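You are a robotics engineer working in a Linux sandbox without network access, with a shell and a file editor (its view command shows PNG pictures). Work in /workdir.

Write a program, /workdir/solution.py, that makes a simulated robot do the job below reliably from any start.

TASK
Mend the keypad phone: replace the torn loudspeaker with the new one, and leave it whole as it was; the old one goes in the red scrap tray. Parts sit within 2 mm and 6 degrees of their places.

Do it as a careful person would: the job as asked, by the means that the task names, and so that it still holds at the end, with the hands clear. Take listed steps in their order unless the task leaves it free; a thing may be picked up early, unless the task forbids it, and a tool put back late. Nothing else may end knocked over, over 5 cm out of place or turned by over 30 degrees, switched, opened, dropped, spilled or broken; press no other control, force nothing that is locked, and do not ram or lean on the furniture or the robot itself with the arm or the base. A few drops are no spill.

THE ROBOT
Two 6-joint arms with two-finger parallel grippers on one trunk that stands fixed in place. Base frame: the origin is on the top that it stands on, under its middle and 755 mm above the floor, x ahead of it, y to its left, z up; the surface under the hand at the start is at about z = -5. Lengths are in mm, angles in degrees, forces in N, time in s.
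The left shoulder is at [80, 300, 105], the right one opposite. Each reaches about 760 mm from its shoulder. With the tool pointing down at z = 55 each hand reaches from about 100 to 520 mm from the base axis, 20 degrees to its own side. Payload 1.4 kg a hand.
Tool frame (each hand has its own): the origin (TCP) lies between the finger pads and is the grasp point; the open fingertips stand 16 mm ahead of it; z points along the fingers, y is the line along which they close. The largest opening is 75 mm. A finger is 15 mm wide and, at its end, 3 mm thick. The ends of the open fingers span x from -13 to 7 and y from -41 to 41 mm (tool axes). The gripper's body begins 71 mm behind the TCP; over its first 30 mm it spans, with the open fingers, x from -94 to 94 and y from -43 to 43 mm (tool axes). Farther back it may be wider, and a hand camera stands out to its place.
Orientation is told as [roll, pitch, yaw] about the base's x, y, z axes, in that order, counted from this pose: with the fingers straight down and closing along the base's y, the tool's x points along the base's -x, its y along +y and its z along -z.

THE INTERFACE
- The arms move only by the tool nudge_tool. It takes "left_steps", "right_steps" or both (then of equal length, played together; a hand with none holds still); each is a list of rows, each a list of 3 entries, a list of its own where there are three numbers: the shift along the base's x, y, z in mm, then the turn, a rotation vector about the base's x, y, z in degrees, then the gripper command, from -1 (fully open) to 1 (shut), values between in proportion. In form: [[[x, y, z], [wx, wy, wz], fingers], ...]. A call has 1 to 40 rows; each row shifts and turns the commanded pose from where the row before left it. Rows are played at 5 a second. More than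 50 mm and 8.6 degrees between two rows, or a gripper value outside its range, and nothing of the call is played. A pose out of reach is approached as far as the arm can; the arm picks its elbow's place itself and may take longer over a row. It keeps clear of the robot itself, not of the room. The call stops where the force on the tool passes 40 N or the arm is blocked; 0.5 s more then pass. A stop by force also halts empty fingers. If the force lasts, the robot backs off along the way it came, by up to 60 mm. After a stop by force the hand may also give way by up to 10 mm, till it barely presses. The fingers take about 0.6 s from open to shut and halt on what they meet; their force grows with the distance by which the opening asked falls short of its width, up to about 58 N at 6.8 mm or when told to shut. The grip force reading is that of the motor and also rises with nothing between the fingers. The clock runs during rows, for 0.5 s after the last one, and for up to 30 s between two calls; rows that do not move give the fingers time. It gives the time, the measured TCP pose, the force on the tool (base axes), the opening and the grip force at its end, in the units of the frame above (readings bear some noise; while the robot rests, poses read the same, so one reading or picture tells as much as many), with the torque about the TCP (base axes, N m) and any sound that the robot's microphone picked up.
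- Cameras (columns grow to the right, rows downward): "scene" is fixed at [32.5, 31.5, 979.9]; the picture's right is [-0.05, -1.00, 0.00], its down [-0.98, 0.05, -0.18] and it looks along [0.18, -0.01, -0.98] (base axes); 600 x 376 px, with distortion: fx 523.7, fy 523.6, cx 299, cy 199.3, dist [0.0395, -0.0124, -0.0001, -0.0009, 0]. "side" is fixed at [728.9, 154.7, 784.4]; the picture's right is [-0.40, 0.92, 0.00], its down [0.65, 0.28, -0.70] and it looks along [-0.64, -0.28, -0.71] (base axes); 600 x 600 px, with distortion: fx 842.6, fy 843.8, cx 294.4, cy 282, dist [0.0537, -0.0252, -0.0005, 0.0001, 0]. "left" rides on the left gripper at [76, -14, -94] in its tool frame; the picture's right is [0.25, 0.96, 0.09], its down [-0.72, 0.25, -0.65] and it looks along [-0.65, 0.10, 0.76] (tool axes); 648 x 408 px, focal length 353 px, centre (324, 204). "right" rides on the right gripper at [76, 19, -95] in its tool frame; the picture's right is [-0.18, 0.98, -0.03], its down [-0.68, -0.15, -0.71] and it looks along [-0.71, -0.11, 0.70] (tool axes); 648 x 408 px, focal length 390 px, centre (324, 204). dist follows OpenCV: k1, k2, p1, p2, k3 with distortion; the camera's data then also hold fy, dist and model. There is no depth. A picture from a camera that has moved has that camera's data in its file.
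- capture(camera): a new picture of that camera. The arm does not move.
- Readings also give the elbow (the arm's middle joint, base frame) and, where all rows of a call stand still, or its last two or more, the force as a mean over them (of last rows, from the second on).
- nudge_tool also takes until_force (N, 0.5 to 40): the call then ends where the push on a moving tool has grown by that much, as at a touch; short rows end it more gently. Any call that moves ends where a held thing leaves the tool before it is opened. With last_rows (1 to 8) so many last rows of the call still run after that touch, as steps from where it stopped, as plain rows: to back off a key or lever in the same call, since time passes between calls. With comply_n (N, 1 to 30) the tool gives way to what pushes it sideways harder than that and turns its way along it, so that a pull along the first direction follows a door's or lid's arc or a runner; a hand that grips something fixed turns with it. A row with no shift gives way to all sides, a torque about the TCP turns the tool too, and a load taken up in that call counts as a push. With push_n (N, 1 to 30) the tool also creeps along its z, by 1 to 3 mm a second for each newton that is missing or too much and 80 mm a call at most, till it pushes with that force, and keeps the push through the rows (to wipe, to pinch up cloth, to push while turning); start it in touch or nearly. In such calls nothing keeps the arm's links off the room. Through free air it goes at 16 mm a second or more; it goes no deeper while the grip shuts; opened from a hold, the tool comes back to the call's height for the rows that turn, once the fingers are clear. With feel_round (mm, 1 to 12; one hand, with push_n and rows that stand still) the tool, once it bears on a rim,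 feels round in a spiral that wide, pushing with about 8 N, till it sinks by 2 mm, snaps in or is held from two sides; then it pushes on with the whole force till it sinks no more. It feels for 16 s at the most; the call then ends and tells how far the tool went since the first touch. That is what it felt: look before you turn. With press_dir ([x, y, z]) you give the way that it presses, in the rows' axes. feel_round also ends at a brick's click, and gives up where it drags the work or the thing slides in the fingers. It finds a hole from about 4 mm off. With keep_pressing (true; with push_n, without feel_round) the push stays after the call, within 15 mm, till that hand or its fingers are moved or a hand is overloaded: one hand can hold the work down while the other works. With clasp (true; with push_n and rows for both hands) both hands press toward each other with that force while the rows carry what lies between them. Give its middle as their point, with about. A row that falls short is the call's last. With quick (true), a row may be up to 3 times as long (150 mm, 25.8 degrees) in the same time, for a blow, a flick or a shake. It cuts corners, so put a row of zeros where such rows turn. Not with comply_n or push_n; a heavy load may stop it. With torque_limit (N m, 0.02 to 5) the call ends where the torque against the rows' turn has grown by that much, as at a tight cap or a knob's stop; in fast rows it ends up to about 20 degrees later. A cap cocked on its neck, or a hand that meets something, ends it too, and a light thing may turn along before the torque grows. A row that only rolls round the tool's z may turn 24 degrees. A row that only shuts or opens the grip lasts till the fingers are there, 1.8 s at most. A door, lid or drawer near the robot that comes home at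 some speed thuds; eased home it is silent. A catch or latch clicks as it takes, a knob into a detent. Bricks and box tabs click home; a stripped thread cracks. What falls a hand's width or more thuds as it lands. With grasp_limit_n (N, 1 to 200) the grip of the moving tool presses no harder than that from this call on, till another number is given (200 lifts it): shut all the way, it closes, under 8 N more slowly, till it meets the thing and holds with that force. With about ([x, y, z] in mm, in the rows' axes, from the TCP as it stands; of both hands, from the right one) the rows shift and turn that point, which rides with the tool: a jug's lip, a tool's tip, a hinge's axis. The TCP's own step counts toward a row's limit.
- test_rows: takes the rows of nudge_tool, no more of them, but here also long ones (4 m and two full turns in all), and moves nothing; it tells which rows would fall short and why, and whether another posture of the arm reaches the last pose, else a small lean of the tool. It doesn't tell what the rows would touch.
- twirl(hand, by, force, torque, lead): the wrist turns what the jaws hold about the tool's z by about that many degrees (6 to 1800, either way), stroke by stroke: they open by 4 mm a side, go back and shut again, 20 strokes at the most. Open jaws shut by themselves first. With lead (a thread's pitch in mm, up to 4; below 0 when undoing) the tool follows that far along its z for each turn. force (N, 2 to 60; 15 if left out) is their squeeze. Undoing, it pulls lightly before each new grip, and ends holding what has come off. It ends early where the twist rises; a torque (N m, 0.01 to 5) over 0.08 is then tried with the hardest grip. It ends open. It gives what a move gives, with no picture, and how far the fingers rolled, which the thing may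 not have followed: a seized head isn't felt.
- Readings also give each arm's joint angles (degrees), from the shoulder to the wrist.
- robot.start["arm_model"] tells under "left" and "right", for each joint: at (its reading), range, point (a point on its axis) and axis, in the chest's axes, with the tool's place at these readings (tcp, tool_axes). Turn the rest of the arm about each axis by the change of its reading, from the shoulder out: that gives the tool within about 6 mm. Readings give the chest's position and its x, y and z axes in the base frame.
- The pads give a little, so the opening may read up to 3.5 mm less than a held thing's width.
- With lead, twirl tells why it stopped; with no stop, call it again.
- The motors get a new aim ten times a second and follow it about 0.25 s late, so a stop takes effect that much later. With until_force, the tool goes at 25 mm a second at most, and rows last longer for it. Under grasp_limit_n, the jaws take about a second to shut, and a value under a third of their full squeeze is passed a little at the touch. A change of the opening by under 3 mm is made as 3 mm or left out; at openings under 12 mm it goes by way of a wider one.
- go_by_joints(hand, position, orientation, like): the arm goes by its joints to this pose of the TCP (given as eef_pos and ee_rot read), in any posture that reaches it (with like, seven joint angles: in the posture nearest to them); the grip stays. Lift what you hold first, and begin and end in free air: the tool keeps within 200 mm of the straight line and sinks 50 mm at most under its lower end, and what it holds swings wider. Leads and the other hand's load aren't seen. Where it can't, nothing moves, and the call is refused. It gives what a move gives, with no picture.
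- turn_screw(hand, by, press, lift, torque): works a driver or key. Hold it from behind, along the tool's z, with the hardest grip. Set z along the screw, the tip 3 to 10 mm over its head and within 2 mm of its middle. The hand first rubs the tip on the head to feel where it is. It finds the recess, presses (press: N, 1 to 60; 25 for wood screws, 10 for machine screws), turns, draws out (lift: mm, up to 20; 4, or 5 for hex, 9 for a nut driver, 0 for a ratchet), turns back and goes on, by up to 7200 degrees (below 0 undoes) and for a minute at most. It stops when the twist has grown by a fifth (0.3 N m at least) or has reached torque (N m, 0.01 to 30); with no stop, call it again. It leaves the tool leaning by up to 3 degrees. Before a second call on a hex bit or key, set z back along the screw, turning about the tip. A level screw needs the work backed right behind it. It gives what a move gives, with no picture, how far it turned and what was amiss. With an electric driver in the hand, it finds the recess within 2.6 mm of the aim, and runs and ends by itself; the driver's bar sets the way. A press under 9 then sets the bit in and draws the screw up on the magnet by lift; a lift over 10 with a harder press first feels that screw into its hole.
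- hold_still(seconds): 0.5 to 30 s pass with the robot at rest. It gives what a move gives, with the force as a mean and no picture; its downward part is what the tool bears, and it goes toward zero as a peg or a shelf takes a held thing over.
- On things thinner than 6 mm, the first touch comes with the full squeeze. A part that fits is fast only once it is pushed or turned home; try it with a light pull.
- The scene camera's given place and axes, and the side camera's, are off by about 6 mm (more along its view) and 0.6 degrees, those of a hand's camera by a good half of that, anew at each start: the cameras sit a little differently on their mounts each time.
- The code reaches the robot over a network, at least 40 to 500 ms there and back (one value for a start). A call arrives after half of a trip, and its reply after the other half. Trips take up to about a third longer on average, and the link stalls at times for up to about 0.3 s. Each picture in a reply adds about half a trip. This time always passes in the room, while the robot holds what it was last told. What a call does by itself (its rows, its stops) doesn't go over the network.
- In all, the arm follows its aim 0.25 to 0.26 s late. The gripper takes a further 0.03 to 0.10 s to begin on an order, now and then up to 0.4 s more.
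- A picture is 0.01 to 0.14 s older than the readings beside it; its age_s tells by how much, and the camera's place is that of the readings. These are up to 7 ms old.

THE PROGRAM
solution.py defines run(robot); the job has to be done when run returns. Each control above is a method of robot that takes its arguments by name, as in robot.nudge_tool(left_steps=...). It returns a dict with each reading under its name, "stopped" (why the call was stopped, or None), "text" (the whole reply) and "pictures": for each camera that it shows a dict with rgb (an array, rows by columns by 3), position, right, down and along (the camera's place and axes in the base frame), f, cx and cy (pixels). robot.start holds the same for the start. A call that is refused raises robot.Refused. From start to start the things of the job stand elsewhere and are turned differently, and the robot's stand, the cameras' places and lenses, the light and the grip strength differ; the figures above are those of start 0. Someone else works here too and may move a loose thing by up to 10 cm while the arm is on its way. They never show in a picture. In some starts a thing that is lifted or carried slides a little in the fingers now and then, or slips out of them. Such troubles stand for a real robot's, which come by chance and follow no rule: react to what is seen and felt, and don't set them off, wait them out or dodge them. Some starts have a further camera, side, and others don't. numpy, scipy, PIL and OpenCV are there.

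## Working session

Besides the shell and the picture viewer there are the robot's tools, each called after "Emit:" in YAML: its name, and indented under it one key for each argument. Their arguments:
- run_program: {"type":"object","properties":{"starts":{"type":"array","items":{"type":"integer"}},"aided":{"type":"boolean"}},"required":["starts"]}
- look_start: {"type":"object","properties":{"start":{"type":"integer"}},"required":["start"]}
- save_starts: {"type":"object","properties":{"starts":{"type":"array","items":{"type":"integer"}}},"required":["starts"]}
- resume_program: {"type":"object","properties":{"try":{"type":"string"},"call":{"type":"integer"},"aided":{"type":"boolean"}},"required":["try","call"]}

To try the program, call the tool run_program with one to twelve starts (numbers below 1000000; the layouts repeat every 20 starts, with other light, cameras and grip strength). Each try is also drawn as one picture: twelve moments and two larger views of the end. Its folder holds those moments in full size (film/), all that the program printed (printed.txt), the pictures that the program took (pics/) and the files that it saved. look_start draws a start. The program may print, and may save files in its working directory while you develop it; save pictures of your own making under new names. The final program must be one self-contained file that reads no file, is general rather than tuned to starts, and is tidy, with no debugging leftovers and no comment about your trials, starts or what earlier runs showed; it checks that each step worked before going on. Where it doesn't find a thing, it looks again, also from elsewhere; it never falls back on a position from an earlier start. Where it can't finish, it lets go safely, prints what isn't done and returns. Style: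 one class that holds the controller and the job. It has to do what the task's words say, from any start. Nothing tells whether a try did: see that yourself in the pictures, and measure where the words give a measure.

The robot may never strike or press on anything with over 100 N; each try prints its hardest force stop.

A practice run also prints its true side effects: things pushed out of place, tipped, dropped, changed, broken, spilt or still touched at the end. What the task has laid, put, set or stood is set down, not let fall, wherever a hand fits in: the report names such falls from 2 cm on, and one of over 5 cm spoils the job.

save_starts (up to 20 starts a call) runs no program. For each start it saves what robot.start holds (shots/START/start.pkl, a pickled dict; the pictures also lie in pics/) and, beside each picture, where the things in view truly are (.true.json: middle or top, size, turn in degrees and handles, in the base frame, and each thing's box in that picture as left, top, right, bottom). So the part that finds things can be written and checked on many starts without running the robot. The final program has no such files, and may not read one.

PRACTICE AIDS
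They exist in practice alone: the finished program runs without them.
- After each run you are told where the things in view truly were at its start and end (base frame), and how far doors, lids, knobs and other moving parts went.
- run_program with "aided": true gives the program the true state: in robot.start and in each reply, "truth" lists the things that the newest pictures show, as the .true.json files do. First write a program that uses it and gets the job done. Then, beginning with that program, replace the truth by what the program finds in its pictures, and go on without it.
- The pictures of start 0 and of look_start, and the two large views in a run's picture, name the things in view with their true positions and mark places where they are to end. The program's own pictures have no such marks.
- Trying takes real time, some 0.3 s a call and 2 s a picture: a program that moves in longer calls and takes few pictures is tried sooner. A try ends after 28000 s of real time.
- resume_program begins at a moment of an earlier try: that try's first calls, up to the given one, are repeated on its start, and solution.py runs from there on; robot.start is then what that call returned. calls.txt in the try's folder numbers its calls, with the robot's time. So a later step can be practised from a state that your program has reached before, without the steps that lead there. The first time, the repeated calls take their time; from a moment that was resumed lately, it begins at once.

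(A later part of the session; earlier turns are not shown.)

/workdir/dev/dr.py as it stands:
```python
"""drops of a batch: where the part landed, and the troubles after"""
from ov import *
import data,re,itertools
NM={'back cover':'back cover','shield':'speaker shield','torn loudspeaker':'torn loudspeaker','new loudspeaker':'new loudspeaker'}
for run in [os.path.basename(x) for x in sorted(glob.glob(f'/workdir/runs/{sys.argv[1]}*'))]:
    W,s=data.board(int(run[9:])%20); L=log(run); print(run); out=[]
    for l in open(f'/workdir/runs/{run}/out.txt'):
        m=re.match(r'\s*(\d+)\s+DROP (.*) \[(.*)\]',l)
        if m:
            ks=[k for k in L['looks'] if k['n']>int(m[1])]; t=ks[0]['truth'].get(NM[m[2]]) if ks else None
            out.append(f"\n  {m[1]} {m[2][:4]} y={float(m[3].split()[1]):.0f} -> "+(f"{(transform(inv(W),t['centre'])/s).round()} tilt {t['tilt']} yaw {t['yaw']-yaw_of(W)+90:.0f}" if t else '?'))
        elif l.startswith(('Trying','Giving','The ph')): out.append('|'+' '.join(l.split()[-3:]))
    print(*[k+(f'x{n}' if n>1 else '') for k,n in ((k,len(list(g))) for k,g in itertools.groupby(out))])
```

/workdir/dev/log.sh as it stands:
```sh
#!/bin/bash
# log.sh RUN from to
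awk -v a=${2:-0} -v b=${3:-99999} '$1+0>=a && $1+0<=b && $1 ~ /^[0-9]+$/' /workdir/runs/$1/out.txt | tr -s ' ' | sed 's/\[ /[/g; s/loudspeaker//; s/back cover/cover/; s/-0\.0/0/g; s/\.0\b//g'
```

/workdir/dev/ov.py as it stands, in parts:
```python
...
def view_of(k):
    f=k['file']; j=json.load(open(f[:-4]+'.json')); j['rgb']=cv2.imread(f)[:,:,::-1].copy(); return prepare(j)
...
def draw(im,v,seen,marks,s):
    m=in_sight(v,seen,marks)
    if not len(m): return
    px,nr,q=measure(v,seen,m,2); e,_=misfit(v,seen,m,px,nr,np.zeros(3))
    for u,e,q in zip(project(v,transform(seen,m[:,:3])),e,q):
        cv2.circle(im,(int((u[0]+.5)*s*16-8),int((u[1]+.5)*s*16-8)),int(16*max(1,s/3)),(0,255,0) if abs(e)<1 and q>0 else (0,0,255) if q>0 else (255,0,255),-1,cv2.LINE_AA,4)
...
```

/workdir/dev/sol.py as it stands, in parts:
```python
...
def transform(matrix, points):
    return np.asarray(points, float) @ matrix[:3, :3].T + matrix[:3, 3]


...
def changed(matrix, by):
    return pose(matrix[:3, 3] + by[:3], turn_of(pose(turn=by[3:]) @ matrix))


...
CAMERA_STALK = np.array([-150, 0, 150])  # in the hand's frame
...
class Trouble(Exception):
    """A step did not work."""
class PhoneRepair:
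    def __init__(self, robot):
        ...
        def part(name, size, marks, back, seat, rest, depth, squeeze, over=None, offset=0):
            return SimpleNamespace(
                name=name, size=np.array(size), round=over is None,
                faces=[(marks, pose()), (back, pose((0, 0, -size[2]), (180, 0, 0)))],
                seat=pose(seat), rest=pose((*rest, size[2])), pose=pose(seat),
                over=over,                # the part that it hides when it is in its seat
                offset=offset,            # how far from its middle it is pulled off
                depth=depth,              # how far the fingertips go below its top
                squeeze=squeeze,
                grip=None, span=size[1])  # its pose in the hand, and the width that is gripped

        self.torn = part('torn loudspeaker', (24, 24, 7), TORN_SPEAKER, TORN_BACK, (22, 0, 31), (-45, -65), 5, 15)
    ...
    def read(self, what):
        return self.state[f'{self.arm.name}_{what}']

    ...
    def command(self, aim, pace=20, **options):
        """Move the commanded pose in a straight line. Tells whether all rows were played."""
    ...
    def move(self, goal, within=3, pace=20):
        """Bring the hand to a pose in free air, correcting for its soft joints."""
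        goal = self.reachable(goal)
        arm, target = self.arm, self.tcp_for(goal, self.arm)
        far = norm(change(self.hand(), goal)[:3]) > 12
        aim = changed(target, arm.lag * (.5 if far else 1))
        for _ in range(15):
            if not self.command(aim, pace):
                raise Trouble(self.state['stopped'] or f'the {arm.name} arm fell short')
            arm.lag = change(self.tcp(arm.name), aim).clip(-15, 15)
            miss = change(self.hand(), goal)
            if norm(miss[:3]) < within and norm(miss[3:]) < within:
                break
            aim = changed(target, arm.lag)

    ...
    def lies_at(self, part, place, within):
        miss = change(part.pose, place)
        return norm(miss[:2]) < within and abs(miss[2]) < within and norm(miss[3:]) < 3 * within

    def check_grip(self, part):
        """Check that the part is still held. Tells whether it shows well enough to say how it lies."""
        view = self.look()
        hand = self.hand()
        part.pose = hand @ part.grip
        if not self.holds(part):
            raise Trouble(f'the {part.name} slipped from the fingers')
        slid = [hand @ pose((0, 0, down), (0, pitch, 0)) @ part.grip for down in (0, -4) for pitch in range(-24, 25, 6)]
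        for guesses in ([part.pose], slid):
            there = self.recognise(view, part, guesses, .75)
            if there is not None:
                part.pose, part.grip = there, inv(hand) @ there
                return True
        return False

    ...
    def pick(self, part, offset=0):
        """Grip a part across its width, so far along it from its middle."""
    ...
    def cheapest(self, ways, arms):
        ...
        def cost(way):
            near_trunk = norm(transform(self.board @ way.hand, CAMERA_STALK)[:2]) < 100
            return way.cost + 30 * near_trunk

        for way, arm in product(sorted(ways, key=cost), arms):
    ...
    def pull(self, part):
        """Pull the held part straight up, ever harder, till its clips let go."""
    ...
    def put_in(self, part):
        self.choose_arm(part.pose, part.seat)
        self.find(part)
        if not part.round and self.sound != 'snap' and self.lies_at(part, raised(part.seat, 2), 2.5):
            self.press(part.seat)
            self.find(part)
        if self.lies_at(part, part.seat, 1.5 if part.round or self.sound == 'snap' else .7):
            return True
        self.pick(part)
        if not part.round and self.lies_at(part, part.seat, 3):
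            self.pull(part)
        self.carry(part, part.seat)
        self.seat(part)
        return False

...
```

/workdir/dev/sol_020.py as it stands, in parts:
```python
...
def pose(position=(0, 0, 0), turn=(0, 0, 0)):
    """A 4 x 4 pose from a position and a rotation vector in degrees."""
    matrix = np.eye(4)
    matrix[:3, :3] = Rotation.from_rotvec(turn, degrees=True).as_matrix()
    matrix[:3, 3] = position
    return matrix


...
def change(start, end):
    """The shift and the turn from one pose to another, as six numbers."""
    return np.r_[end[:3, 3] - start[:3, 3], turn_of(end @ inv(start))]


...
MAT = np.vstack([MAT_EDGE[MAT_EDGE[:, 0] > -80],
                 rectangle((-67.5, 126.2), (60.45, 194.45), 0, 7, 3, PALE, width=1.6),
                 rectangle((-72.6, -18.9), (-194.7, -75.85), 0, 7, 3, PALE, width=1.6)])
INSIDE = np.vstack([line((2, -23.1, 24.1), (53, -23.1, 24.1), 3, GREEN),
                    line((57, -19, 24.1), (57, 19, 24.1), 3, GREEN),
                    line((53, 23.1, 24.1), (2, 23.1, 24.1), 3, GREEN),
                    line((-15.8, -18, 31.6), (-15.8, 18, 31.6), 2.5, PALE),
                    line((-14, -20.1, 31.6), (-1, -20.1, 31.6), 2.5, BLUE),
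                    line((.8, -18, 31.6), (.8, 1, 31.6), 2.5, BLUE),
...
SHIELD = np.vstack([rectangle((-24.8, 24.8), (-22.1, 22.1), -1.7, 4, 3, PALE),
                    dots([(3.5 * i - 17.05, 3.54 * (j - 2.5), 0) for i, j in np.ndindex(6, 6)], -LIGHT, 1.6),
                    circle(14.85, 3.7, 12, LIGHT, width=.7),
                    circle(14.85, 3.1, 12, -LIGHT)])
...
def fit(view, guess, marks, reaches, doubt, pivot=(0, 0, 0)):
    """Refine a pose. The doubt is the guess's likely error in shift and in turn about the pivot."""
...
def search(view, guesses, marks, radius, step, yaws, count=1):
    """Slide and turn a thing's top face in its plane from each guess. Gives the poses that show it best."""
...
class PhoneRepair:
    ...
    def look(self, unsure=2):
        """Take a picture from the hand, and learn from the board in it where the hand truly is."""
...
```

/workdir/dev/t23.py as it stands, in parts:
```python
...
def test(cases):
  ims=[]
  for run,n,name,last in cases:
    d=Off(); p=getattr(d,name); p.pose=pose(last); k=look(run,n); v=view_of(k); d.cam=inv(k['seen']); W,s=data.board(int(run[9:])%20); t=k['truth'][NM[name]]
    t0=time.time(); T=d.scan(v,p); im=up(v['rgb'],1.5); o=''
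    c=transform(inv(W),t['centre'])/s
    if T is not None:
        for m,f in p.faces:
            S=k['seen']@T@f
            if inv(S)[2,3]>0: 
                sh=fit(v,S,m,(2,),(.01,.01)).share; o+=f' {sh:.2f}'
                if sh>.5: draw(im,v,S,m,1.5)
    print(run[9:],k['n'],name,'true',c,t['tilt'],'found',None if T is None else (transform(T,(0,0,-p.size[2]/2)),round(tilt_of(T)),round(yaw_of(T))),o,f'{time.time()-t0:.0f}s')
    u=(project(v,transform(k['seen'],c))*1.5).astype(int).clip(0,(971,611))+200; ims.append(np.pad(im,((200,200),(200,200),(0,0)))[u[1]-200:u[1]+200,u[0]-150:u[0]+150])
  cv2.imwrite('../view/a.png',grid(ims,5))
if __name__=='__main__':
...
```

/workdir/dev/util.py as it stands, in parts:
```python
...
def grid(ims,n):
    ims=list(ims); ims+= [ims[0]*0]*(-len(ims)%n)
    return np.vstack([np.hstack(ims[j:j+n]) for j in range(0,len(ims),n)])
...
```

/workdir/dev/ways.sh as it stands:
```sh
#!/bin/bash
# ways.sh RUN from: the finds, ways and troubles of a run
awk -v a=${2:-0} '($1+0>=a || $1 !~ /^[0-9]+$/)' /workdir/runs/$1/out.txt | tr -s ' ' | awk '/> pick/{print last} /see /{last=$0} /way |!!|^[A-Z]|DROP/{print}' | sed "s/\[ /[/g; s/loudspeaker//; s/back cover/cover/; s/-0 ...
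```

Emit:
run_program:
  starts: [4,7,8,9,10,11]
  aided: true

```text
start 4: the program ran to its end; ended at 713 s after 552 calls; force stops 0; side effects: none; picture: runs/038_start4/film.png
truly, at the start (base frame, mm): new loudspeaker middle [225.0, -93.0, 15.0], turned -82.0 degrees; phone body middle [251.0, 50.0, 25.0], turned -82.0 degrees; back cover middle [251.0, 50.0, 34.0], turned -82.0 degrees; red scrap tray top [328.0, -78.0, 8.0], turned -82.0 degrees; print key middle [518.0, 233.0, 80.0], slid to -0.0 (shut 0.0, open 2.0); sponge middle [293.0, -219.0, 13.0]; parcel scale tare button middle [531.0, -264.0, 16.0], slid to -0.0 (shut 0.0, open 2.0); label printer middle [533.0, 263.0, 38.0], turned -83.0 degrees; label printer lid middle [582.0, 269.0, 83.0], turned to -0.0 degrees (shut 0.0, open 105.0); empty yellow-topped sleeve middle [246.0, 334.0, -1.0]; label roll middle [582.0, 269.0, 44.0], turned -83.0 degrees; parcel scale middle [598.0, -187.0, 6.0], turned -74.0 degrees; scrap tray middle [328.0, -78.0, 15.0], turned -82.0 degrees; bare phone case middle [201.0, 445.0, 3.0], turned -74.0 degrees; curing lamp drawer middle [533.0, 82.0, 11.0], slid to 0.0 (shut 0.0, open 175.0); curing lamp start key middle [508.0, 47.0, 60.0], slid to -0.0 (shut 0.0, open 2.0)
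truly, at the end (base frame, mm): new loudspeaker middle [273.0, 53.0, 32.0], turned -82.0 degrees; phone body middle [251.0, 50.0, 25.0], turned -82.0 degrees; back cover middle [251.0, 50.0, 34.0], turned -82.0 degrees; torn loudspeaker middle [330.0, -81.0, 11.0], turned -81.0 degrees; red scrap tray top [328.0, -77.0, 8.0], turned -82.0 degrees; print key middle [518.0, 233.0, 80.0], slid to -0.0 (shut 0.0, open 2.0); sponge middle [293.0, -219.0, 13.0]; parcel scale tare button middle [531.0, -264.0, 16.0], slid to -0.0 (shut 0.0, open 2.0); label printer middle [533.0, 263.0, 38.0], turned -83.0 degrees; label printer lid middle [582.0, 269.0, 83.0], turned to -0.0 degrees (shut 0.0, open 105.0); empty yellow-topped sleeve middle [246.0, 334.0, -1.0]; label roll middle [582.0, 269.0, 44.0], turned -83.0 degrees; parcel scale middle [598.0, -187.0, 6.0], turned -74.0 degrees; scrap tray middle [328.0, -77.0, 15.0], turned -82.0 degrees; bare phone case middle [201.0, 445.0, 3.0], turned -74.0 degrees; curing lamp drawer middle [533.0, 82.0, 11.0], slid to 0.0 (shut 0.0, open 175.0)
truly, parts that move: print key slides from 0 (shut) to 2 (open) mm: -0 at the start, -0 to -0 on the way, -0 at the end; parcel scale tare button slides from 0 (shut) to 2 (open) mm: -0 at the start, -0 to -0 on the way, -0 at the end; label printer lid turns from 0 (shut) to 105 (open) degrees: -0 at the start, -0 to -0 on the way, -0 at the end; curing lamp drawer slides from 0 (shut) to 175 (open) mm: 0 at the start, 0 to 0 on the way, 0 at the end; curing lamp start key slides from 0 (shut) to 2 (open) mm: -0 at the start, -0 to -0 on the way, -0 at the end
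drop back cover at 69
Trying again: the left arm fell short.
Trying again: the back cover lay awkwardly.
The phone is mended. 
calls 552 looks 117 sim 713.2 real 811 clicks 2

start 7: the program ran to its end; ended at 573 s after 539 calls; force stops 0; side effects: none; picture: runs/038_start7/film.png
truly, at the start (base frame, mm): new loudspeaker middle [215.0, -137.0, 12.0], turned -88.0 degrees; phone body middle [252.0, -9.0, 21.0], turned -88.0 degrees; back cover middle [252.0, -9.0, 29.0], turned -88.0 degrees; red scrap tray top [311.0, -133.0, 5.0], turned -88.0 degrees; parcel scale tare button middle [471.0, -276.0, 15.0], slid to -0.0 (shut 0.0, open 2.0); empty yellow-topped sleeve middle [285.0, 297.0, -3.0]; sponge middle [257.0, -257.0, 12.0]; bare phone case middle [291.0, 415.0, 1.0], turned -84.0 degrees; print key middle [541.0, 160.0, 78.0], slid to -0.0 (shut 0.0, open 2.0); parcel scale middle [558.0, -222.0, 5.0], turned -91.0 degrees; scrap tray middle [311.0, -133.0, 12.0], turned -88.0 degrees; label printer middle [560.0, 188.0, 37.0], turned -91.0 degrees; label printer lid middle [609.0, 187.0, 82.0], turned to -0.0 degrees (shut 0.0, open 105.0); sealer arm middle [534.0, 538.0, 148.0], turned to -20.0 degrees (shut -20.0, open 0.0); heat sealer middle [544.0, 451.0, 53.0], turned -91.0 degrees; curing lamp start key middle [506.0, -23.0, 58.0], slid to -0.0 (shut 0.0, open 2.0)
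truly, at the end (base frame, mm): new loudspeaker middle [273.0, -8.0, 27.0], turned -87.0 degrees; phone body middle [252.0, -10.0, 21.0], turned -88.0 degrees; back cover middle [252.0, -10.0, 29.0], turned -88.0 degrees; torn loudspeaker middle [314.0, -133.0, 8.0], turned -91.0 degrees; red scrap tray top [311.0, -133.0, 5.0], turned -88.0 degrees; parcel scale tare button middle [471.0, -276.0, 15.0], slid to -0.0 (shut 0.0, open 2.0); empty yellow-topped sleeve middle [285.0, 297.0, -3.0]; sponge middle [257.0, -257.0, 12.0]; bare phone case middle [291.0, 415.0, 1.0], turned -84.0 degrees; print key middle [541.0, 160.0, 78.0], slid to -0.0 (shut 0.0, open 2.0); parcel scale middle [558.0, -222.0, 5.0], turned -91.0 degrees; scrap tray middle [311.0, -133.0, 12.0], turned -88.0 degrees; label printer middle [560.0, 188.0, 37.0], turned -91.0 degrees; label printer lid middle [609.0, 187.0, 82.0], turned to -0.0 degrees (shut 0.0, open 105.0); heat sealer middle [544.0, 451.0, 53.0], turned -91.0 degrees; curing lamp start key middle [506.0, -23.0, 58.0], slid to -0.0 (shut 0.0, open 2.0)
truly, parts that move: parcel scale tare button slides from 0 (shut) to 2 (open) mm: -0 at the start, -0 to -0 on the way, -0 at the end; print key slides from 0 (shut) to 2 (open) mm: -0 at the start, -0 to -0 on the way, -0 at the end; label printer lid turns from 0 (shut) to 105 (open) degrees: -0 at the start, -0 to -0 on the way, -0 at the end; sealer arm turns from -20 (shut) to 0 (open) degrees: -20 at the start, -20 to -20 on the way, -20 at the end; curing lamp start key slides from 0 (shut) to 2 (open) mm: -0 at the start, -0 to -0 on the way, -0 at the end; curing lamp drawer slides from 0 (shut) to 175 (open) mm: 0 at the start, 0 to 0 on the way, 0 at the end
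drop back cover at 46
Trying again: the left arm fell short.
Trying again: the back cover lay awkwardly.
The phone is mended. 
calls 539 looks 113 sim 572.9 real 636 clicks 2

start 8: the program ran to its end; ended at 1025 s after 991 calls; force stops 0; side effects: none; picture: runs/038_start8/film.png
truly, at the start (base frame, mm): new loudspeaker middle [223.0, -220.0, 10.0], turned -88.0 degrees; phone body middle [262.0, -91.0, 20.0], turned -88.0 degrees; back cover middle [262.0, -91.0, 27.0], turned -88.0 degrees; red scrap tray top [320.0, -217.0, 4.0], turned -88.0 degrees; parcel scale tare button middle [506.0, -305.0, 13.0], slid to -0.0 (shut 0.0, open 2.0); scrap tray middle [320.0, -217.0, 11.0], turned -88.0 degrees; bare phone case middle [287.0, 335.0, -1.0], turned -88.0 degrees; sponge middle [280.0, -337.0, 10.0]; empty yellow-topped sleeve middle [288.0, 218.0, -5.0]; sealer time dial middle [370.0, 465.0, 28.0], turned to -45.0 degrees (shut -45.0, open 45.0); bare phone case middle [259.0, 438.0, -1.0], turned -91.0 degrees; heat sealer middle [540.0, 381.0, 51.0], turned -89.0 degrees; parcel scale middle [597.0, -260.0, 3.0], turned -97.0 degrees; curing lamp start key middle [520.0, -94.0, 56.0], slid to -0.0 (shut 0.0, open 2.0); print key middle [548.0, 91.0, 76.0], slid to -0.0 (shut 0.0, open 2.0); repair board middle [302.0, -90.0, 6.0], turned -88.0 degrees
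truly, at the end (base frame, mm): new loudspeaker middle [283.0, -91.0, 25.0], turned -89.0 degrees; phone battery middle [237.0, -92.0, 26.0], turned -88.0 degrees; phone body middle [262.0, -91.0, 20.0], turned -88.0 degrees; speaker shield middle [291.0, -91.0, 27.0], turned -88.0 degrees; back cover middle [319.0, 0.0, 6.0], turned -88.0 degrees; torn loudspeaker middle [324.0, -218.0, 7.0], turned -87.0 degrees; red scrap tray top [320.0, -217.0, 4.0], turned -88.0 degrees; parcel scale tare button middle [506.0, -305.0, 13.0], slid to -0.0 (shut 0.0, open 2.0); scrap tray middle [320.0, -217.0, 11.0], turned -88.0 degrees; sponge middle [280.0, -337.0, 10.0]; empty yellow-topped sleeve middle [288.0, 218.0, -5.0]; parcel scale middle [597.0, -260.0, 3.0], turned -97.0 degrees; heat sealer middle [540.0, 381.0, 51.0], turned -89.0 degrees; curing lamp start key middle [520.0, -94.0, 56.0], slid to -0.0 (shut 0.0, open 2.0); print key middle [548.0, 91.0, 76.0], slid to -0.0 (shut 0.0, open 2.0); repair board middle [302.0, -90.0, 6.0], turned -88.0 degrees
truly, parts that move: parcel scale tare button slides from 0 (shut) to 2 (open) mm: -0 at the start, -0 to -0 on the way, -0 at the end; sealer time dial turns from -45 (shut) to 45 (open) degrees: -45 at the start, -45 to -45 on the way, -45 at the end; curing lamp start key slides from 0 (shut) to 2 (open) mm: -0 at the start, -0 to -0 on the way, -0 at the end; print key slides from 0 (shut) to 2 (open) mm: -0 at the start, -0 to -0 on the way, -0 at the end; label printer lid turns from 0 (shut) to 105 (open) degrees: -0 at the start, -0 to -0 on the way, -0 at the end; curing lamp drawer slides from 0 (shut) to 175 (open) mm: 0 at the start, 0 to 0 on the way, 0 at the end
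Trying again: the right arm fell short.
Trying again: the shield lay awkwardly.
Giving up: the shield does not go to its place.
Not done: put back the shield; put back the back cover 
calls 991 looks 187 sim 1025.3 real 1287 clicks 12

start 9: the program ran to its end; ended at 675 s after 510 calls; force stops 0; side effects: none; picture: runs/038_start9/film.png
truly, at the start (base frame, mm): new loudspeaker middle [173.0, -134.0, 9.0], turned -92.0 degrees; phone body middle [221.0, -11.0, 18.0], turned -92.0 degrees; back cover middle [221.0, -11.0, 26.0], turned -92.0 degrees; red scrap tray top [269.0, -138.0, 2.0], turned -92.0 degrees; parcel scale tare button middle [495.0, -347.0, 12.0], slid to -0.0 (shut 0.0, open 2.0); empty yellow-topped sleeve middle [275.0, 269.0, -6.0]; parcel scale middle [534.0, -252.0, 2.0], turned -55.0 degrees; bare phone case middle [260.0, 395.0, -2.0], turned -90.0 degrees; sponge middle [212.0, -283.0, 9.0]; print key middle [521.0, 116.0, 75.0], slid to -0.0 (shut 0.0, open 2.0); sealer time dial middle [381.0, 506.0, 27.0], turned to -45.0 degrees (shut -45.0, open 45.0); scrap tray middle [269.0, -138.0, 10.0], turned -92.0 degrees; label printer middle [542.0, 143.0, 34.0], turned -94.0 degrees; sealer arm middle [538.0, 494.0, 145.0], turned to -20.0 degrees (shut -20.0, open 0.0); curing lamp start key middle [475.0, -65.0, 55.0], slid to -0.0 (shut 0.0, open 2.0); label printer lid middle [591.0, 139.0, 79.0], turned to -0.0 degrees (shut 0.0, open 105.0)
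truly, at the end (base frame, mm): new loudspeaker middle [241.0, -12.0, 24.0], turned -92.0 degrees; phone battery middle [196.0, -10.0, 24.0], turned -92.0 degrees; phone body middle [221.0, -11.0, 18.0], turned -92.0 degrees; speaker shield middle [154.0, 70.0, 3.0], turned -148.0 degrees; back cover middle [284.0, 77.0, 5.0], turned -95.0 degrees; torn loudspeaker middle [270.0, -148.0, 6.0], turned -42.0 degrees; red scrap tray top [267.0, -146.0, 2.0], turned -88.0 degrees; parcel scale tare button middle [495.0, -347.0, 12.0], slid to -0.0 (shut 0.0, open 2.0); repair board middle [260.0, -12.0, 5.0], turned -92.0 degrees; parcel scale middle [534.0, -252.0, 2.0], turned -55.0 degrees; sponge middle [212.0, -283.0, 9.0]; empty yellow-topped sleeve middle [275.0, 269.0, -6.0]; scrap tray middle [267.0, -146.0, 10.0], turned -88.0 degrees; curing lamp start key middle [475.0, -65.0, 55.0], slid to -0.0 (shut 0.0, open 2.0); curing lamp drawer middle [507.0, -35.0, 6.0], slid to 0.0 (shut 0.0, open 175.0); curing lamp middle [542.0, -38.0, 24.0], turned -94.0 degrees
truly, parts that move: parcel scale tare button slides from 0 (shut) to 2 (open) mm: -0 at the start, -0 to -0 on the way, -0 at the end; print key slides from 0 (shut) to 2 (open) mm: -0 at the start, -0 to -0 on the way, -0 at the end; sealer time dial turns from -45 (shut) to 45 (open) degrees: -45 at the start, -45 to -45 on the way, -45 at the end; sealer arm turns from -20 (shut) to 0 (open) degrees: -20 at the start, -20 to -20 on the way, -20 at the end; curing lamp start key slides from 0 (shut) to 2 (open) mm: -0 at the start, -0 to -0 on the way, -0 at the end; label printer lid turns from 0 (shut) to 105 (open) degrees: -0 at the start, -0 to -0 on the way, -0 at the end; curing lamp drawer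 slides from 0 (shut) to 175 (open) mm: 0 at the start, 0 to 0 on the way, 0 at the end
Trying again: the left arm fell short.
Trying again: the left arm fell short.
Giving up: the shield does not go to its place.
Not done: put back the shield; put back the back cover 
calls 510 looks 85 sim 674.5 real 764 clicks 0

start 10: the program ran to its end; ended at 602 s after 534 calls; force stops 0; side effects: none; picture: runs/038_start10/film.png
truly, at the start (base frame, mm): new loudspeaker middle [245.0, -207.0, 11.0], turned -89.0 degrees; phone body middle [289.0, -73.0, 22.0], turned -89.0 degrees; back cover middle [289.0, -73.0, 29.0], turned -89.0 degrees; red scrap tray top [348.0, -206.0, 4.0], turned -89.0 degrees; sponge middle [314.0, -340.0, 10.0]; scrap tray middle [348.0, -206.0, 10.0], turned -89.0 degrees; empty yellow-topped sleeve middle [325.0, 216.0, -4.0]; bare phone case middle [299.0, 340.0, 0.0], turned -85.0 degrees; sealer time dial middle [409.0, 462.0, 28.0], turned to -45.0 degrees (shut -45.0, open 45.0); bare phone case middle [298.0, 435.0, 0.0], turned -91.0 degrees; sealer arm middle [567.0, 464.0, 146.0], turned to -20.0 degrees (shut -20.0, open 0.0); parcel scale tare button middle [607.0, -385.0, 13.0], slid to -0.0 (shut 0.0, open 2.0); heat sealer middle [579.0, 377.0, 52.0], turned -89.0 degrees; curing lamp start key middle [555.0, -98.0, 57.0], slid to -0.0 (shut 0.0, open 2.0); repair board middle [331.0, -72.0, 7.0], turned -89.0 degrees; bare phone case middle [297.0, 530.0, 0.0], turned -86.0 degrees
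truly, at the end (base frame, mm): new loudspeaker middle [311.0, -72.0, 27.0], turned -89.0 degrees; phone body middle [289.0, -73.0, 22.0], turned -89.0 degrees; speaker shield middle [319.0, -72.0, 29.0], turned -89.0 degrees; back cover middle [289.0, -73.0, 29.0], turned -89.0 degrees; torn loudspeaker middle [347.0, -208.0, 7.0], turned -86.0 degrees; red scrap tray top [347.0, -204.0, 4.0], turned -88.0 degrees; sponge middle [314.0, -340.0, 10.0]; scrap tray middle [347.0, -204.0, 10.0], turned -88.0 degrees; bare phone case middle [299.0, 340.0, 0.0], turned -85.0 degrees; empty yellow-topped sleeve middle [325.0, 216.0, -4.0]; sealer time dial middle [409.0, 462.0, 28.0], turned to -45.0 degrees (shut -45.0, open 45.0); bare phone case middle [298.0, 435.0, 0.0], turned -91.0 degrees; sealer arm middle [567.0, 464.0, 146.0], turned to -20.0 degrees (shut -20.0, open 0.0); heat sealer middle [579.0, 377.0, 52.0], turned -89.0 degrees; parcel scale tare button middle [607.0, -385.0, 13.0], slid to -0.0 (shut 0.0, open 2.0); curing lamp start key middle [555.0, -98.0, 57.0], slid to -0.0 (shut 0.0, open 2.0)
truly, parts that move: sealer time dial turns from -45 (shut) to 45 (open) degrees: -45 at the start, -45 to -45 on the way, -45 at the end; sealer arm turns from -20 (shut) to 0 (open) degrees: -20 at the start, -20 to -20 on the way, -20 at the end; parcel scale tare button slides from 0 (shut) to 2 (open) mm: -0 at the start, -0 to -0 on the way, -0 at the end; curing lamp start key slides from 0 (shut) to 2 (open) mm: -0 at the start, -0 to -0 on the way, -0 at the end; print key slides from 0 (shut) to 2 (open) mm: -0 at the start, -0 to -0 on the way, -0 at the end; curing lamp drawer slides from 0 (shut) to 175 (open) mm: 0 at the start, 0 to 0 on the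 way, 0 at the end; label printer lid turns from 0 (shut) to 105 (open) degrees: -0 at the start, -0 to -0 on the way, -0 at the end
Trying again: the new loudspeaker lay awkwardly.
drop shield at 75
Trying again: the right arm fell short.
The phone is mended. 
calls 534 looks 116 sim 602.4 real 682 clicks 2

start 11: the program ran to its end; ended at 701 s after 563 calls; force stops 0; side effects: none; picture: runs/038_start11/film.png
truly, at the start (base frame, mm): new loudspeaker middle [169.0, -208.0, 12.0], turned -90.0 degrees; phone body middle [219.0, -63.0, 23.0], turned -90.0 degrees; back cover middle [219.0, -63.0, 31.0], turned -90.0 degrees; red scrap tray top [280.0, -209.0, 3.0], turned -90.0 degrees; scrap tray middle [280.0, -209.0, 10.0], turned -90.0 degrees; empty yellow-topped sleeve middle [265.0, 225.0, -6.0]; sponge middle [242.0, -330.0, 9.0]; parcel scale middle [576.0, -287.0, 2.0], turned -35.0 degrees; heat sealer middle [521.0, 381.0, 50.0], turned -90.0 degrees; parcel scale tare button middle [572.0, -389.0, 12.0], slid to -0.0 (shut 0.0, open 2.0); curing lamp start key middle [489.0, -93.0, 55.0], slid to -0.0 (shut 0.0, open 2.0); print key middle [521.0, 91.0, 75.0], slid to -0.0 (shut 0.0, open 2.0); label printer middle [541.0, 119.0, 34.0], turned -90.0 degrees; label printer lid middle [590.0, 118.0, 79.0], turned to -0.0 degrees (shut 0.0, open 105.0); label roll middle [590.0, 118.0, 39.0], turned -90.0 degrees; curing lamp drawer middle [518.0, -61.0, 6.0], slid to 0.0 (shut 0.0, open 175.0)
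truly, at the end (base frame, mm): new loudspeaker middle [244.0, -63.0, 29.0], turned -92.0 degrees; phone battery middle [190.0, -63.0, 30.0], turned -90.0 degrees; phone body middle [219.0, -63.0, 23.0], turned -90.0 degrees; speaker shield middle [252.0, -63.0, 31.0], turned -90.0 degrees; back cover middle [219.0, -63.0, 31.0], turned -90.0 degrees; torn loudspeaker middle [280.0, -210.0, 7.0], turned -91.0 degrees; red scrap tray top [280.0, -207.0, 3.0], turned -90.0 degrees; scrap tray middle [280.0, -207.0, 10.0], turned -90.0 degrees; empty yellow-topped sleeve middle [265.0, 225.0, -6.0]; sponge middle [242.0, -330.0, 9.0]; bare phone case middle [241.0, 350.0, -2.0], turned -86.0 degrees; parcel scale middle [576.0, -287.0, 2.0], turned -35.0 degrees; heat sealer middle [521.0, 381.0, 50.0], turned -90.0 degrees; parcel scale tare button middle [572.0, -389.0, 12.0], slid to -0.0 (shut 0.0, open 2.0); curing lamp start key middle [489.0, -93.0, 55.0], slid to -0.0 (shut 0.0, open 2.0); print key middle [521.0, 91.0, 75.0], slid to -0.0 (shut 0.0, open 2.0)
truly, parts that move: parcel scale tare button slides from 0 (shut) to 2 (open) mm: -0 at the start, -0 to -0 on the way, -0 at the end; curing lamp start key slides from 0 (shut) to 2 (open) mm: -0 at the start, -0 to -0 on the way, -0 at the end; print key slides from 0 (shut) to 2 (open) mm: -0 at the start, -0 to -0 on the way, -0 at the end; label printer lid turns from 0 (shut) to 105 (open) degrees: -0 at the start, -0 to -0 on the way, -0 at the end; curing lamp drawer slides from 0 (shut) to 175 (open) mm: 0 at the start, 0 to 0 on the way, 0 at the end; sealer time dial turns from -45 (shut) to 45 (open) degrees: -45 at the start, -45 to -45 on the way, -45 at the end; sealer arm turns from -20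 (shut) to 0 (open) degrees: -20 at the start, -20 to -20 on the way, -20 at the end
Trying again: the right arm fell short.
Trying again: the shield lay awkwardly.
Trying again: stopped in row 1 (right hand): the held thing left the tool; the commanded pose is now the measu
The phone is mended. 
calls 563 looks 108 sim 701.3 real 752 clicks 2
```

```bash
cd /workdir/dev; grep -n "snap" ../runs/038_start8/out.txt | head -2 | cut -c1-60; N=$(grep "snap" ../runs/038_start8/out.txt | head -1 | awk '{print $1}'); bash log.sh 038_start8 $((N-12)) $((N+16)) | sed 's/dbias[^]]*]//; s/ inhand.*//' | cut -c1-130; bash ways.sh 038_start8 $N | grep -c awk; bash ways.sh 038_start8 $N | grep see | head -8
```

```text
28:  67    !! None ['heard: snap'] F [-7.0, 11.4, -2.9] lag 
245: 430    !! None ['heard: snap'] F [0.9, 0.6, 19.8] lag [
 56 look l hits 202 hand [-1.4 -0.3 43.2 -0.2 0 0]  gap 63.4
 56 see cover 1.00 [-0.1 -0.2 36.9 0.3 0.3 0.1]
 62 look l hits 169 hand [0.4 0 29 0 0 0.3]  gap 50.5
 62 see cover 0.98 [0 -0.2 36.9 0.1 0.3 0.1]
 62 > pull cover t=73.5
 66 !! None ['heard: pop, pop'] F [8.5, -12.3, 1.4] lag [-0.7 -1.5 5.3]
 66 > carry cover t=79.4
 67 !! None ['heard: snap'] F [-7, 11.4, -2.9] lag [0.3 -1.7 2]
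 68 look l hits 191 hand [0.9 -3.7 48.8 -1.9 0.1 0.2]  gap 50.5
 68 see cover 0.94 [0.4 -3.6 56.6 -1.9 0 0]
 69 DROP cover [7.4 21.6 52.8 -0.8 0.3 0.1]
 71 > let_go cover t=85.3
 71 > release cover t=85.3
 73 > find cover t=88.6
 81 look l hits 225 hand [4.9 28.2 77.4 -0.2 -0.1 0.2]  gap 75
 81 see cover 0.96 [4.2 38.7 27.1 -41.2 1.5 -4.9]
 81 > pick cover t=95.6
 81 > retrieve cover t=95.6
 81 way left {'cost': 11.3, 'hand': array([3.5, 32.9, 20.5, -40.7, 11.1, -8.5]), 'grasp': array([-0.3, 0, -8.8, 0, 10, 0]), 'span'
2
 81 see cover 0.96 [4 38 27 -41 1 -4]
 133 see cover 1.00 [58 112 14 0 0 -0]
 174 see shield 0.92 [31 -0 33 -0 -0 -0]
 223 see torn  1.00 [22 -0 30 -0 0 0]
 259 see new  1.00 [-45 -135 14 0 0 0]
 304 see shield 1.00 [-39 88 8 0 -0 0]
 327 see shield 0.96 [31 40 21 -42 0 0]
 374 see shield 1.00 [-39 106 8 0 -0 10]
```

```bash
cd /workdir/dev && bash ways.sh 038_start9 | grep -A16 "DROP shield" | tail -17 | cut -c1-150; grep '!!' ../runs/038_start9/out.txt | tail -1 | cut -c1-330; bash ways.sh 038_start11 | tail -7
```

```text
 375 DROP shield [7 30 51 -0 -0 0]
 the right arm fell short.
 387 see shield 0.83 [3 49 0 -155 -2 -4]
 388 way left cost 40 hand [3 47 3 -25 -30 -87] grasp [0 1 -3 90 90 -52] span 50 room 12
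 the shield lay awkwardly.
 413 way left cost 81 hand [-54 93 20 -11 43 29] yaw 120 angle 75
 450 see shield 0.94 [-76 84 -1 158 -83 -1]
 450 way left cost 34 hand [-75 83 2 -19 -35 -53] grasp [1 0 -3 169 0 -61] span 44 room 12
 456 !! None ["left hand out of reach approached as far as the arm can row 1 row 1 the arm would meet the robots body; short by 11 mm and 1 degrees"] 
 the left arm fell short.
 457 !! None ["left hand out of reach approached as far as the arm can row 1 row 1 the arm would meet the robots body; short by 6 mm and 0 degrees"] F
 459 !! None ["left hand out of reach approached as far as the arm can row 4 row 4 the arm would meet the robots body; short by 3 mm and 0 degrees"] F
 461 !! None ["left hand out of reach approached as far as the arm can row 1 row 1 the arm would meet the robots body; short by 7 mm and 0 degrees"] F
 the left arm fell short.
 464 !! None ["left hand out of reach approached as far as the arm can row 1 row 1 the arm would meet the robots body; short by 5 mm and 0 degrees"] F
 465 !! None ["left hand out of reach approached as far as the arm can row 1 row 1 the arm would meet the robots body; short by 8 mm and 0 degrees"] F
 the left arm fell short.
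 510   !! None ["left hand out of reach, approached as far as the arm can: row 1 (row 1: the arm would meet the robot's body; short by 8.0 mm and 0.0 degrees)"] F [-1.1, -1.5, 1.2] lag [-0.8  0.9 33.4]
 491 !! None [heard snap] F [-3 -1 12] lag [2 -4 -25]
 502 see cover 0.97 [58 94 15 0 0 -0]
 529 !! stopped in row 1 right hand the held thing left the tool; the commanded pose is now the measured one [stopped in row 1 right hand the held thi
 stopped in row 1 right hand the held thing left the tool; the commanded pose is now the measured one.
 530 !! stopped in row 1 right hand the held thing left the tool; the commanded pose is now the measured one [stopped in row 1 right hand the held thi
 555 !! None [heard snap] F [1 -0 19] lag [1 -7 -31]
The phone is mended.
```

```bash
cd /workdir/dev && bash log.sh 038_start8 418 450 | grep -v "> " | sed 's/dbias[^]]*]//; s/ inhand.*//' | cut -c1-110;  bash ways.sh 038_start8 430 | grep see | tr '\n' ' ' | cut -c1-300; echo; bash log.sh 038_start8 430 999 | grep -A2 "> find" | grep see | sed 's/ inhand.*//' | head -5;  bash log.sh 038_start11 520 540 | sed 's/dbias[^]]*]//; s/ inhand.*//' | cut -c1-110
```

```text
 422 look r hits 138 hand [30.6 0 26 -0.1 -0.1 -0.1]  gap 41
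 422 see shield 0.86 [31.3 0 34 0.1 -0.3 -0.3]
 430 !! None ['heard: snap'] F [0.9, 0.6, 19.8] lag [-0.2 -6.4 -35.9]
 438 look r hits 158 hand [27.2 0.7 53.3 -0.3 -0.6 -0.3]  gap 75
 438 see shield 0.92 [31.8 0.3 31.8 -0.3 -0.5 -0.5]
 443 look r hits 156 hand [30.6 1.1 39.1 0.2 0.2 -0.5]  gap 53.4
 443 see shield 0.93 [31.8 0.4 31.6 -0.3 -0.6 -0.5]
 448 look r hits 129 hand [30.7 -0.2 24.6 -0.2 0.4 -0.1]  gap 41
 448 see shield 0.86 [31.5 -0.2 32.9 -0.1 -0.2 -0.2]
 438 see shield 0.92 [31 0 31 -0 -0 -0]  495 see shield 0.92 [31 0 31 -0 -0 -0]  558 see shield 0.92 [31 0 32 -0 -0 -0]  623 see shield 0.92 [31 0 31 -0 -0 0]  679 see shield 0.92 [31 0 31 -0 -0 -0]  738 see shield 0.92 [31 0 31 -0 -0 -0]  795 see shield 0.92 [31 0 31 -0 -0 -0]  849 see shield 0.92 

 438 see shield 0.92 [31.8 0.3 31.8 -0.3 -0.5 -0.5]
 495 see shield 0.92 [31.7 0.4 31.6 -0.3 -0.6 -0.3]
 558 see shield 0.92 [31.7 0.3 32 -0.3 -0.4 -0.3]
 623 see shield 0.92 [31.8 0.4 31.7 -0.3 -0.5 0]
 679 see shield 0.92 [31.7 0.4 31.8 -0.3 -0.5 -0.3]
 522 look r hits 104 hand [59.9 95.6 6.8 0.1 0.1 -0.1]  gap 58
 522 see cover 0.90 [59.1 95.8 14.8 0.9 0.2 -0.1]
 522 > carry cover t=646.2
 525 look r hits 101 hand [60.3 96 49.9 0.3 0 -0.1]  gap 58
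 525 see cover 0.93 [59.7 96.2 57.8 0.5 0.1 -0.1]
 527 look r hits 142 hand [-0.9 2.4 51.8 0 -0.4 -0.1]  gap 57.6
 527 see cover 0.92 [-1.5 2.6 56.5 0.6 -1.1 -0.1]
 527 > seat cover t=654.4
 529 !! stopped in row 1 (right hand): the held thing left the tool; the commanded pose is now the measured on
 529 > let_go cover t=658.2
 529 > release cover t=658.2
 530 !! stopped in row 1 (right hand): the held thing left the tool; the commanded pose is now the measured on
 533 > find cover t=662.7
 538 look r hits 161 hand [-5.9 -1.4 66.9 -0.1 0.2 -0.3]  gap 74.9
 538 see cover 0.97 [-0.7 0.4 38.7 0 0.5 -0.4]
 538 > press t=667.4
```

```bash
cd /workdir/dev && cat > t30.py <<'E'
from t23 import *
import sol_020
ims=[]
for run,n in (('038_start8',438),('038_start8',174)):
    k=look(run,n); v=view_of(k); C=inv(k['seen']); G=k['seen']@pose((31.05,0,33.9))
    for name,g in (('seat',G),('new',search(v,[G],SHIELD,9,.6,np.arange(-6,7,1.5))[0]),('old',sol_020.search(v,[G],SHIELD,9,.6,np.arange(-6,7,1.5))[0])):
        f=fit(v,g,SHIELD,(5,3,2),(5,8)); print(n,name,f.hits,(C@f.seen)[:3,3])
    for M in (MAT,np.vstack([MAT,INSIDE])):
        f=fit(v,k['seen'],M,(5,3,2),(5,2)); print(f.hits,change(C,inv(f.seen)))
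    S=k['parts'][-1]['seen']; im=up(v['rgb'],1.4); draw(im,v,S,SHIELD,1.4); draw(im,v,k['seen'],M,1.4); ims.append(im)
cv2.imwrite('../view/a.png',grid(ims,2))
E
python t30.py
```

```text
438 seat 136 [31.8  0.3 31.8]
438 new 136 [31.8  0.3 31.8]
438 old 136 [31.8  0.3 31.8]
104 [ 0.3 -1.7  2.3  0.2  0.4  0.3]
158 [-0.   0.1 -0.2 -0.  -0.  -0. ]
174 seat 136 [31.1 -0.4 33.4]
174 new 136 [31.1 -0.4 33.4]
174 old 136 [31.1 -0.4 33.4]
103 [ 0.  0.  0. -0.  0. -0.]
157 [-0.4  1.7 -2.3 -0.2 -0.4 -0.3]
```

View /workdir/view/a.png

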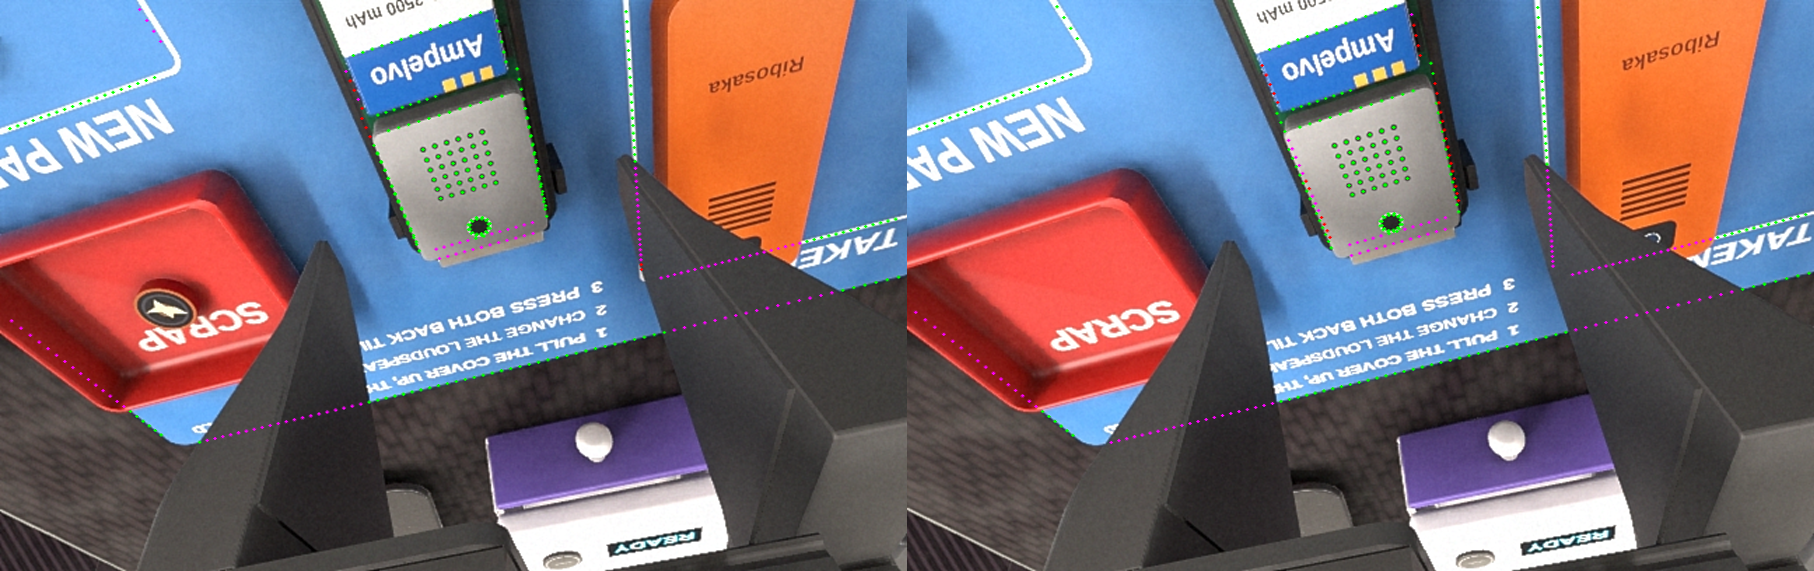

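```bash
cd /workdir/dev && cat > t31.py <<'E'
from t23 import *
A={'shield':[],'new loudspeaker':[]}; SE={'shield':pose((31.05,0,33.9)),'new loudspeaker':pose((22,0,31))}
for run in [os.path.basename(x) for p in ('018','037','038') for x in sorted(glob.glob(f'/workdir/runs/{p}*'))]:
    for k in log(run)['looks']:
        for p in k['parts'][-1:]:
            if p['name'] in A and p['ok'] and k['nmarks']>len(MAT) and 46<k['hand'][2,3]<60:
                S=SE[p['name']]; m=change(S,inv(k['seen'])@p['seen'])
                if norm(m[:3])<4:
                    f=fit(view_of(k),k['seen'],INSIDE,(5,3,2),(3,.3)); A[p['name']].append(np.r_[m[:3],change(S,inv(f.seen)@p['seen']),f.share,run=='038_start8'])
np.set_printoptions(precision=2)
for n,a in A.items():
    a=np.array(a); b=a[a[:,-1]==0]; print(n,len(b)); print(b.min(0)); print(b.max(0)); print(a[a[:,-1]==1][:2])
E
python t31.py
```

```text
shield 21
[-0.43 -0.09 -0.27 -0.44 -0.44 -2.72 -0.4  -0.15 -0.09  0.54  0.  ]
[0.46 0.13 0.83 1.07 0.97 0.66 0.37 0.36 0.35 0.75 0.  ]
[[ 0.7   0.32 -2.14  0.58  0.49 -1.73 -0.28 -0.52 -0.14  0.76  1.  ]
 [ 0.7   0.35 -2.26  0.56  0.52 -1.75 -0.26 -0.54  0.01  0.73  1.  ]]
new loudspeaker 22
[-0.28 -0.74 -1.48 -0.38 -0.71 -1.34 -0.29 -0.01 -0.25  1.    0.  ]
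[1.06 0.53 0.76 0.95 0.5  0.26 0.32 0.68 0.29 1.   0.  ]
[[-0.53 -0.04 -0.29 -0.65  0.08 -0.04 -0.24  0.4  -0.34  1.    1.  ]]
```

```bash
cd /workdir/dev && python - <<'E'
s=open('tail.py').read()
def rep(a,b):
    global s
    assert s.count(a)==1,a
    s=s.replace(a,b)
rep("""        aim = changed(target, arm.lag * (.5 if far else 1))
""","""        start, aim = arm.aim, changed(target, arm.lag * (.5 if far else 1))
""")
rep("""                raise Trouble(self.state['stopped'] or f'the {arm.name} arm fell short')
""","""                if self.state['stopped']:
                    raise Trouble(self.state['stopped'])
                self.command(start, pace)
                raise Trouble(f'the {arm.name} arm fell short')
""")
rep("""            near_trunk = norm(transform(self.board @ way.hand, CAMERA_STALK)[:2]) < 100
            return way.cost + 30 * near_trunk
""","""            stalk, wrist = transform(self.board @ way.hand, [CAMERA_STALK, (0, 0, 200)])
            return way.cost + 30 * (norm(stalk[:2]) < 100) + 2 * max(125 - wrist[0], 0)  # keep off the trunk
""")
rep("""        if self.lies_at(part, part.seat, 1.5 if part.round or self.sound == 'snap' else .7):
            return True
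        self.pick(part)
        if not part.round and self.lies_at(part, part.seat, 3):
            self.pull(part)
""","""        if self.is_home(part):
            return True
        self.pick(part)
        if self.lies_at(part, part.seat, 3):
            part.slack += .4
            if not part.round:
                self.pull(part)
""")
rep("""    def check_grip(self, part):""","""    def is_home(self, part):
        miss = change(part.seat, part.pose)
        slack = part.slack if part.round or self.sound == 'snap' else .7
        return norm(miss[:2]) < 1.6 and -4 < miss[2] < slack and norm(miss[3:]) < 4.5

    def check_grip(self, part):""")
rep("""                squeeze=squeeze,
""","""                squeeze=squeeze,
                slack=1.5,                # how far above its seat it may seem to be when it is home
""")
open('tail.py','w').write(s)
E
cat head.py tail.py > sol.py; python dr.py 038 | grep -v '^$' | sed 's/|arm fell short. //; s/loudspeaker //g; s/lay awkwardly/awk/g' | cut -c1-120 | sed -n 1,20p;  bash log.sh 038_start9 413 450 | grep -E "see|look" | sed 's/dbias[^]]*]//' | cut -c1-130
```

```text
038_start10
  177 torn y=-99 -> [  38. -108.    7.] tilt 0 yaw 0 |awk. 
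  270 new  y=-68 -> [-10. -68.   3.] tilt 0 yaw 0 |awk. 
  409 shie y=76 -> [-32.  76.   5.] tilt 0 yaw 0 |phone is mended.
038_start11
  73 back y=70 -> [26. 68.  7.] tilt 0 yaw -1 |cover awk. 
  193 shie y=13 -> [29. 39. 18.] tilt 43 yaw 1 |shield awk. 
  387 shie y=57 -> [-15.  57.  13.] tilt 15 yaw -1 |shield awk. |the measured one. |phone is mended.
038_start4
  151 torn y=-82 -> [ 23. -38.   3.] tilt 0 yaw 0 |awk. 
  332 shie y=13 -> [20. 40. 17.] tilt 41 yaw 0 |shield awk. 
  448 back y=71 -> [45. 70.  7.] tilt 0 yaw 0 |cover awk. |phone is mended.
038_start7
  73 back y=67 -> [27. 68.  7.] tilt 0 yaw 0 |cover awk. 
  263 new  y=-120 -> [ -33. -115.    2.] tilt 0 yaw 0 |awk. 
  434 back y=46 -> [30. 39. 23.] tilt 41 yaw -2 |cover awk. |phone is mended.
038_start8
  69 back y=22 -> [ 3. 34. 23.] tilt 41 yaw -5 |cover awk. 
  318 shie y=9 -> [31. 37. 19.] tilt 44 yaw 0 |shield awk. |to its place.
038_start9
 413 look l hits 131 hand [0.8 45.7 5.9 -25.8 -30.1 -86.8]  gap 46.4
 416 look l hits 209 hand [0.8 44.9 56 -25.4 -30.1 -87.3]  gap 46.4
 419 look l hits 168 hand [-63.9 92.4 58.5 -25.9 -30.1 -86.6]  gap 46.4
 421 look l hits 169 hand [-63.9 92.7 58.7 -25.9 -30.1 -86.6]  gap 46.4
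 423 look l hits 110 hand [-51.7 95.1 54.7 -10 42.5 28.2]  gap 46.1
 450 look l hits 260 hand [-42.2 101.4 56.4 -2.1 -0.2 1.3]  gap 74.5
 450 see shield 0.94 [-76 84.1 -1 158.7 -83.7 -1.8] inhand [-34.4 -14.3 -57.8 -157.2 85.2 3.7]
```

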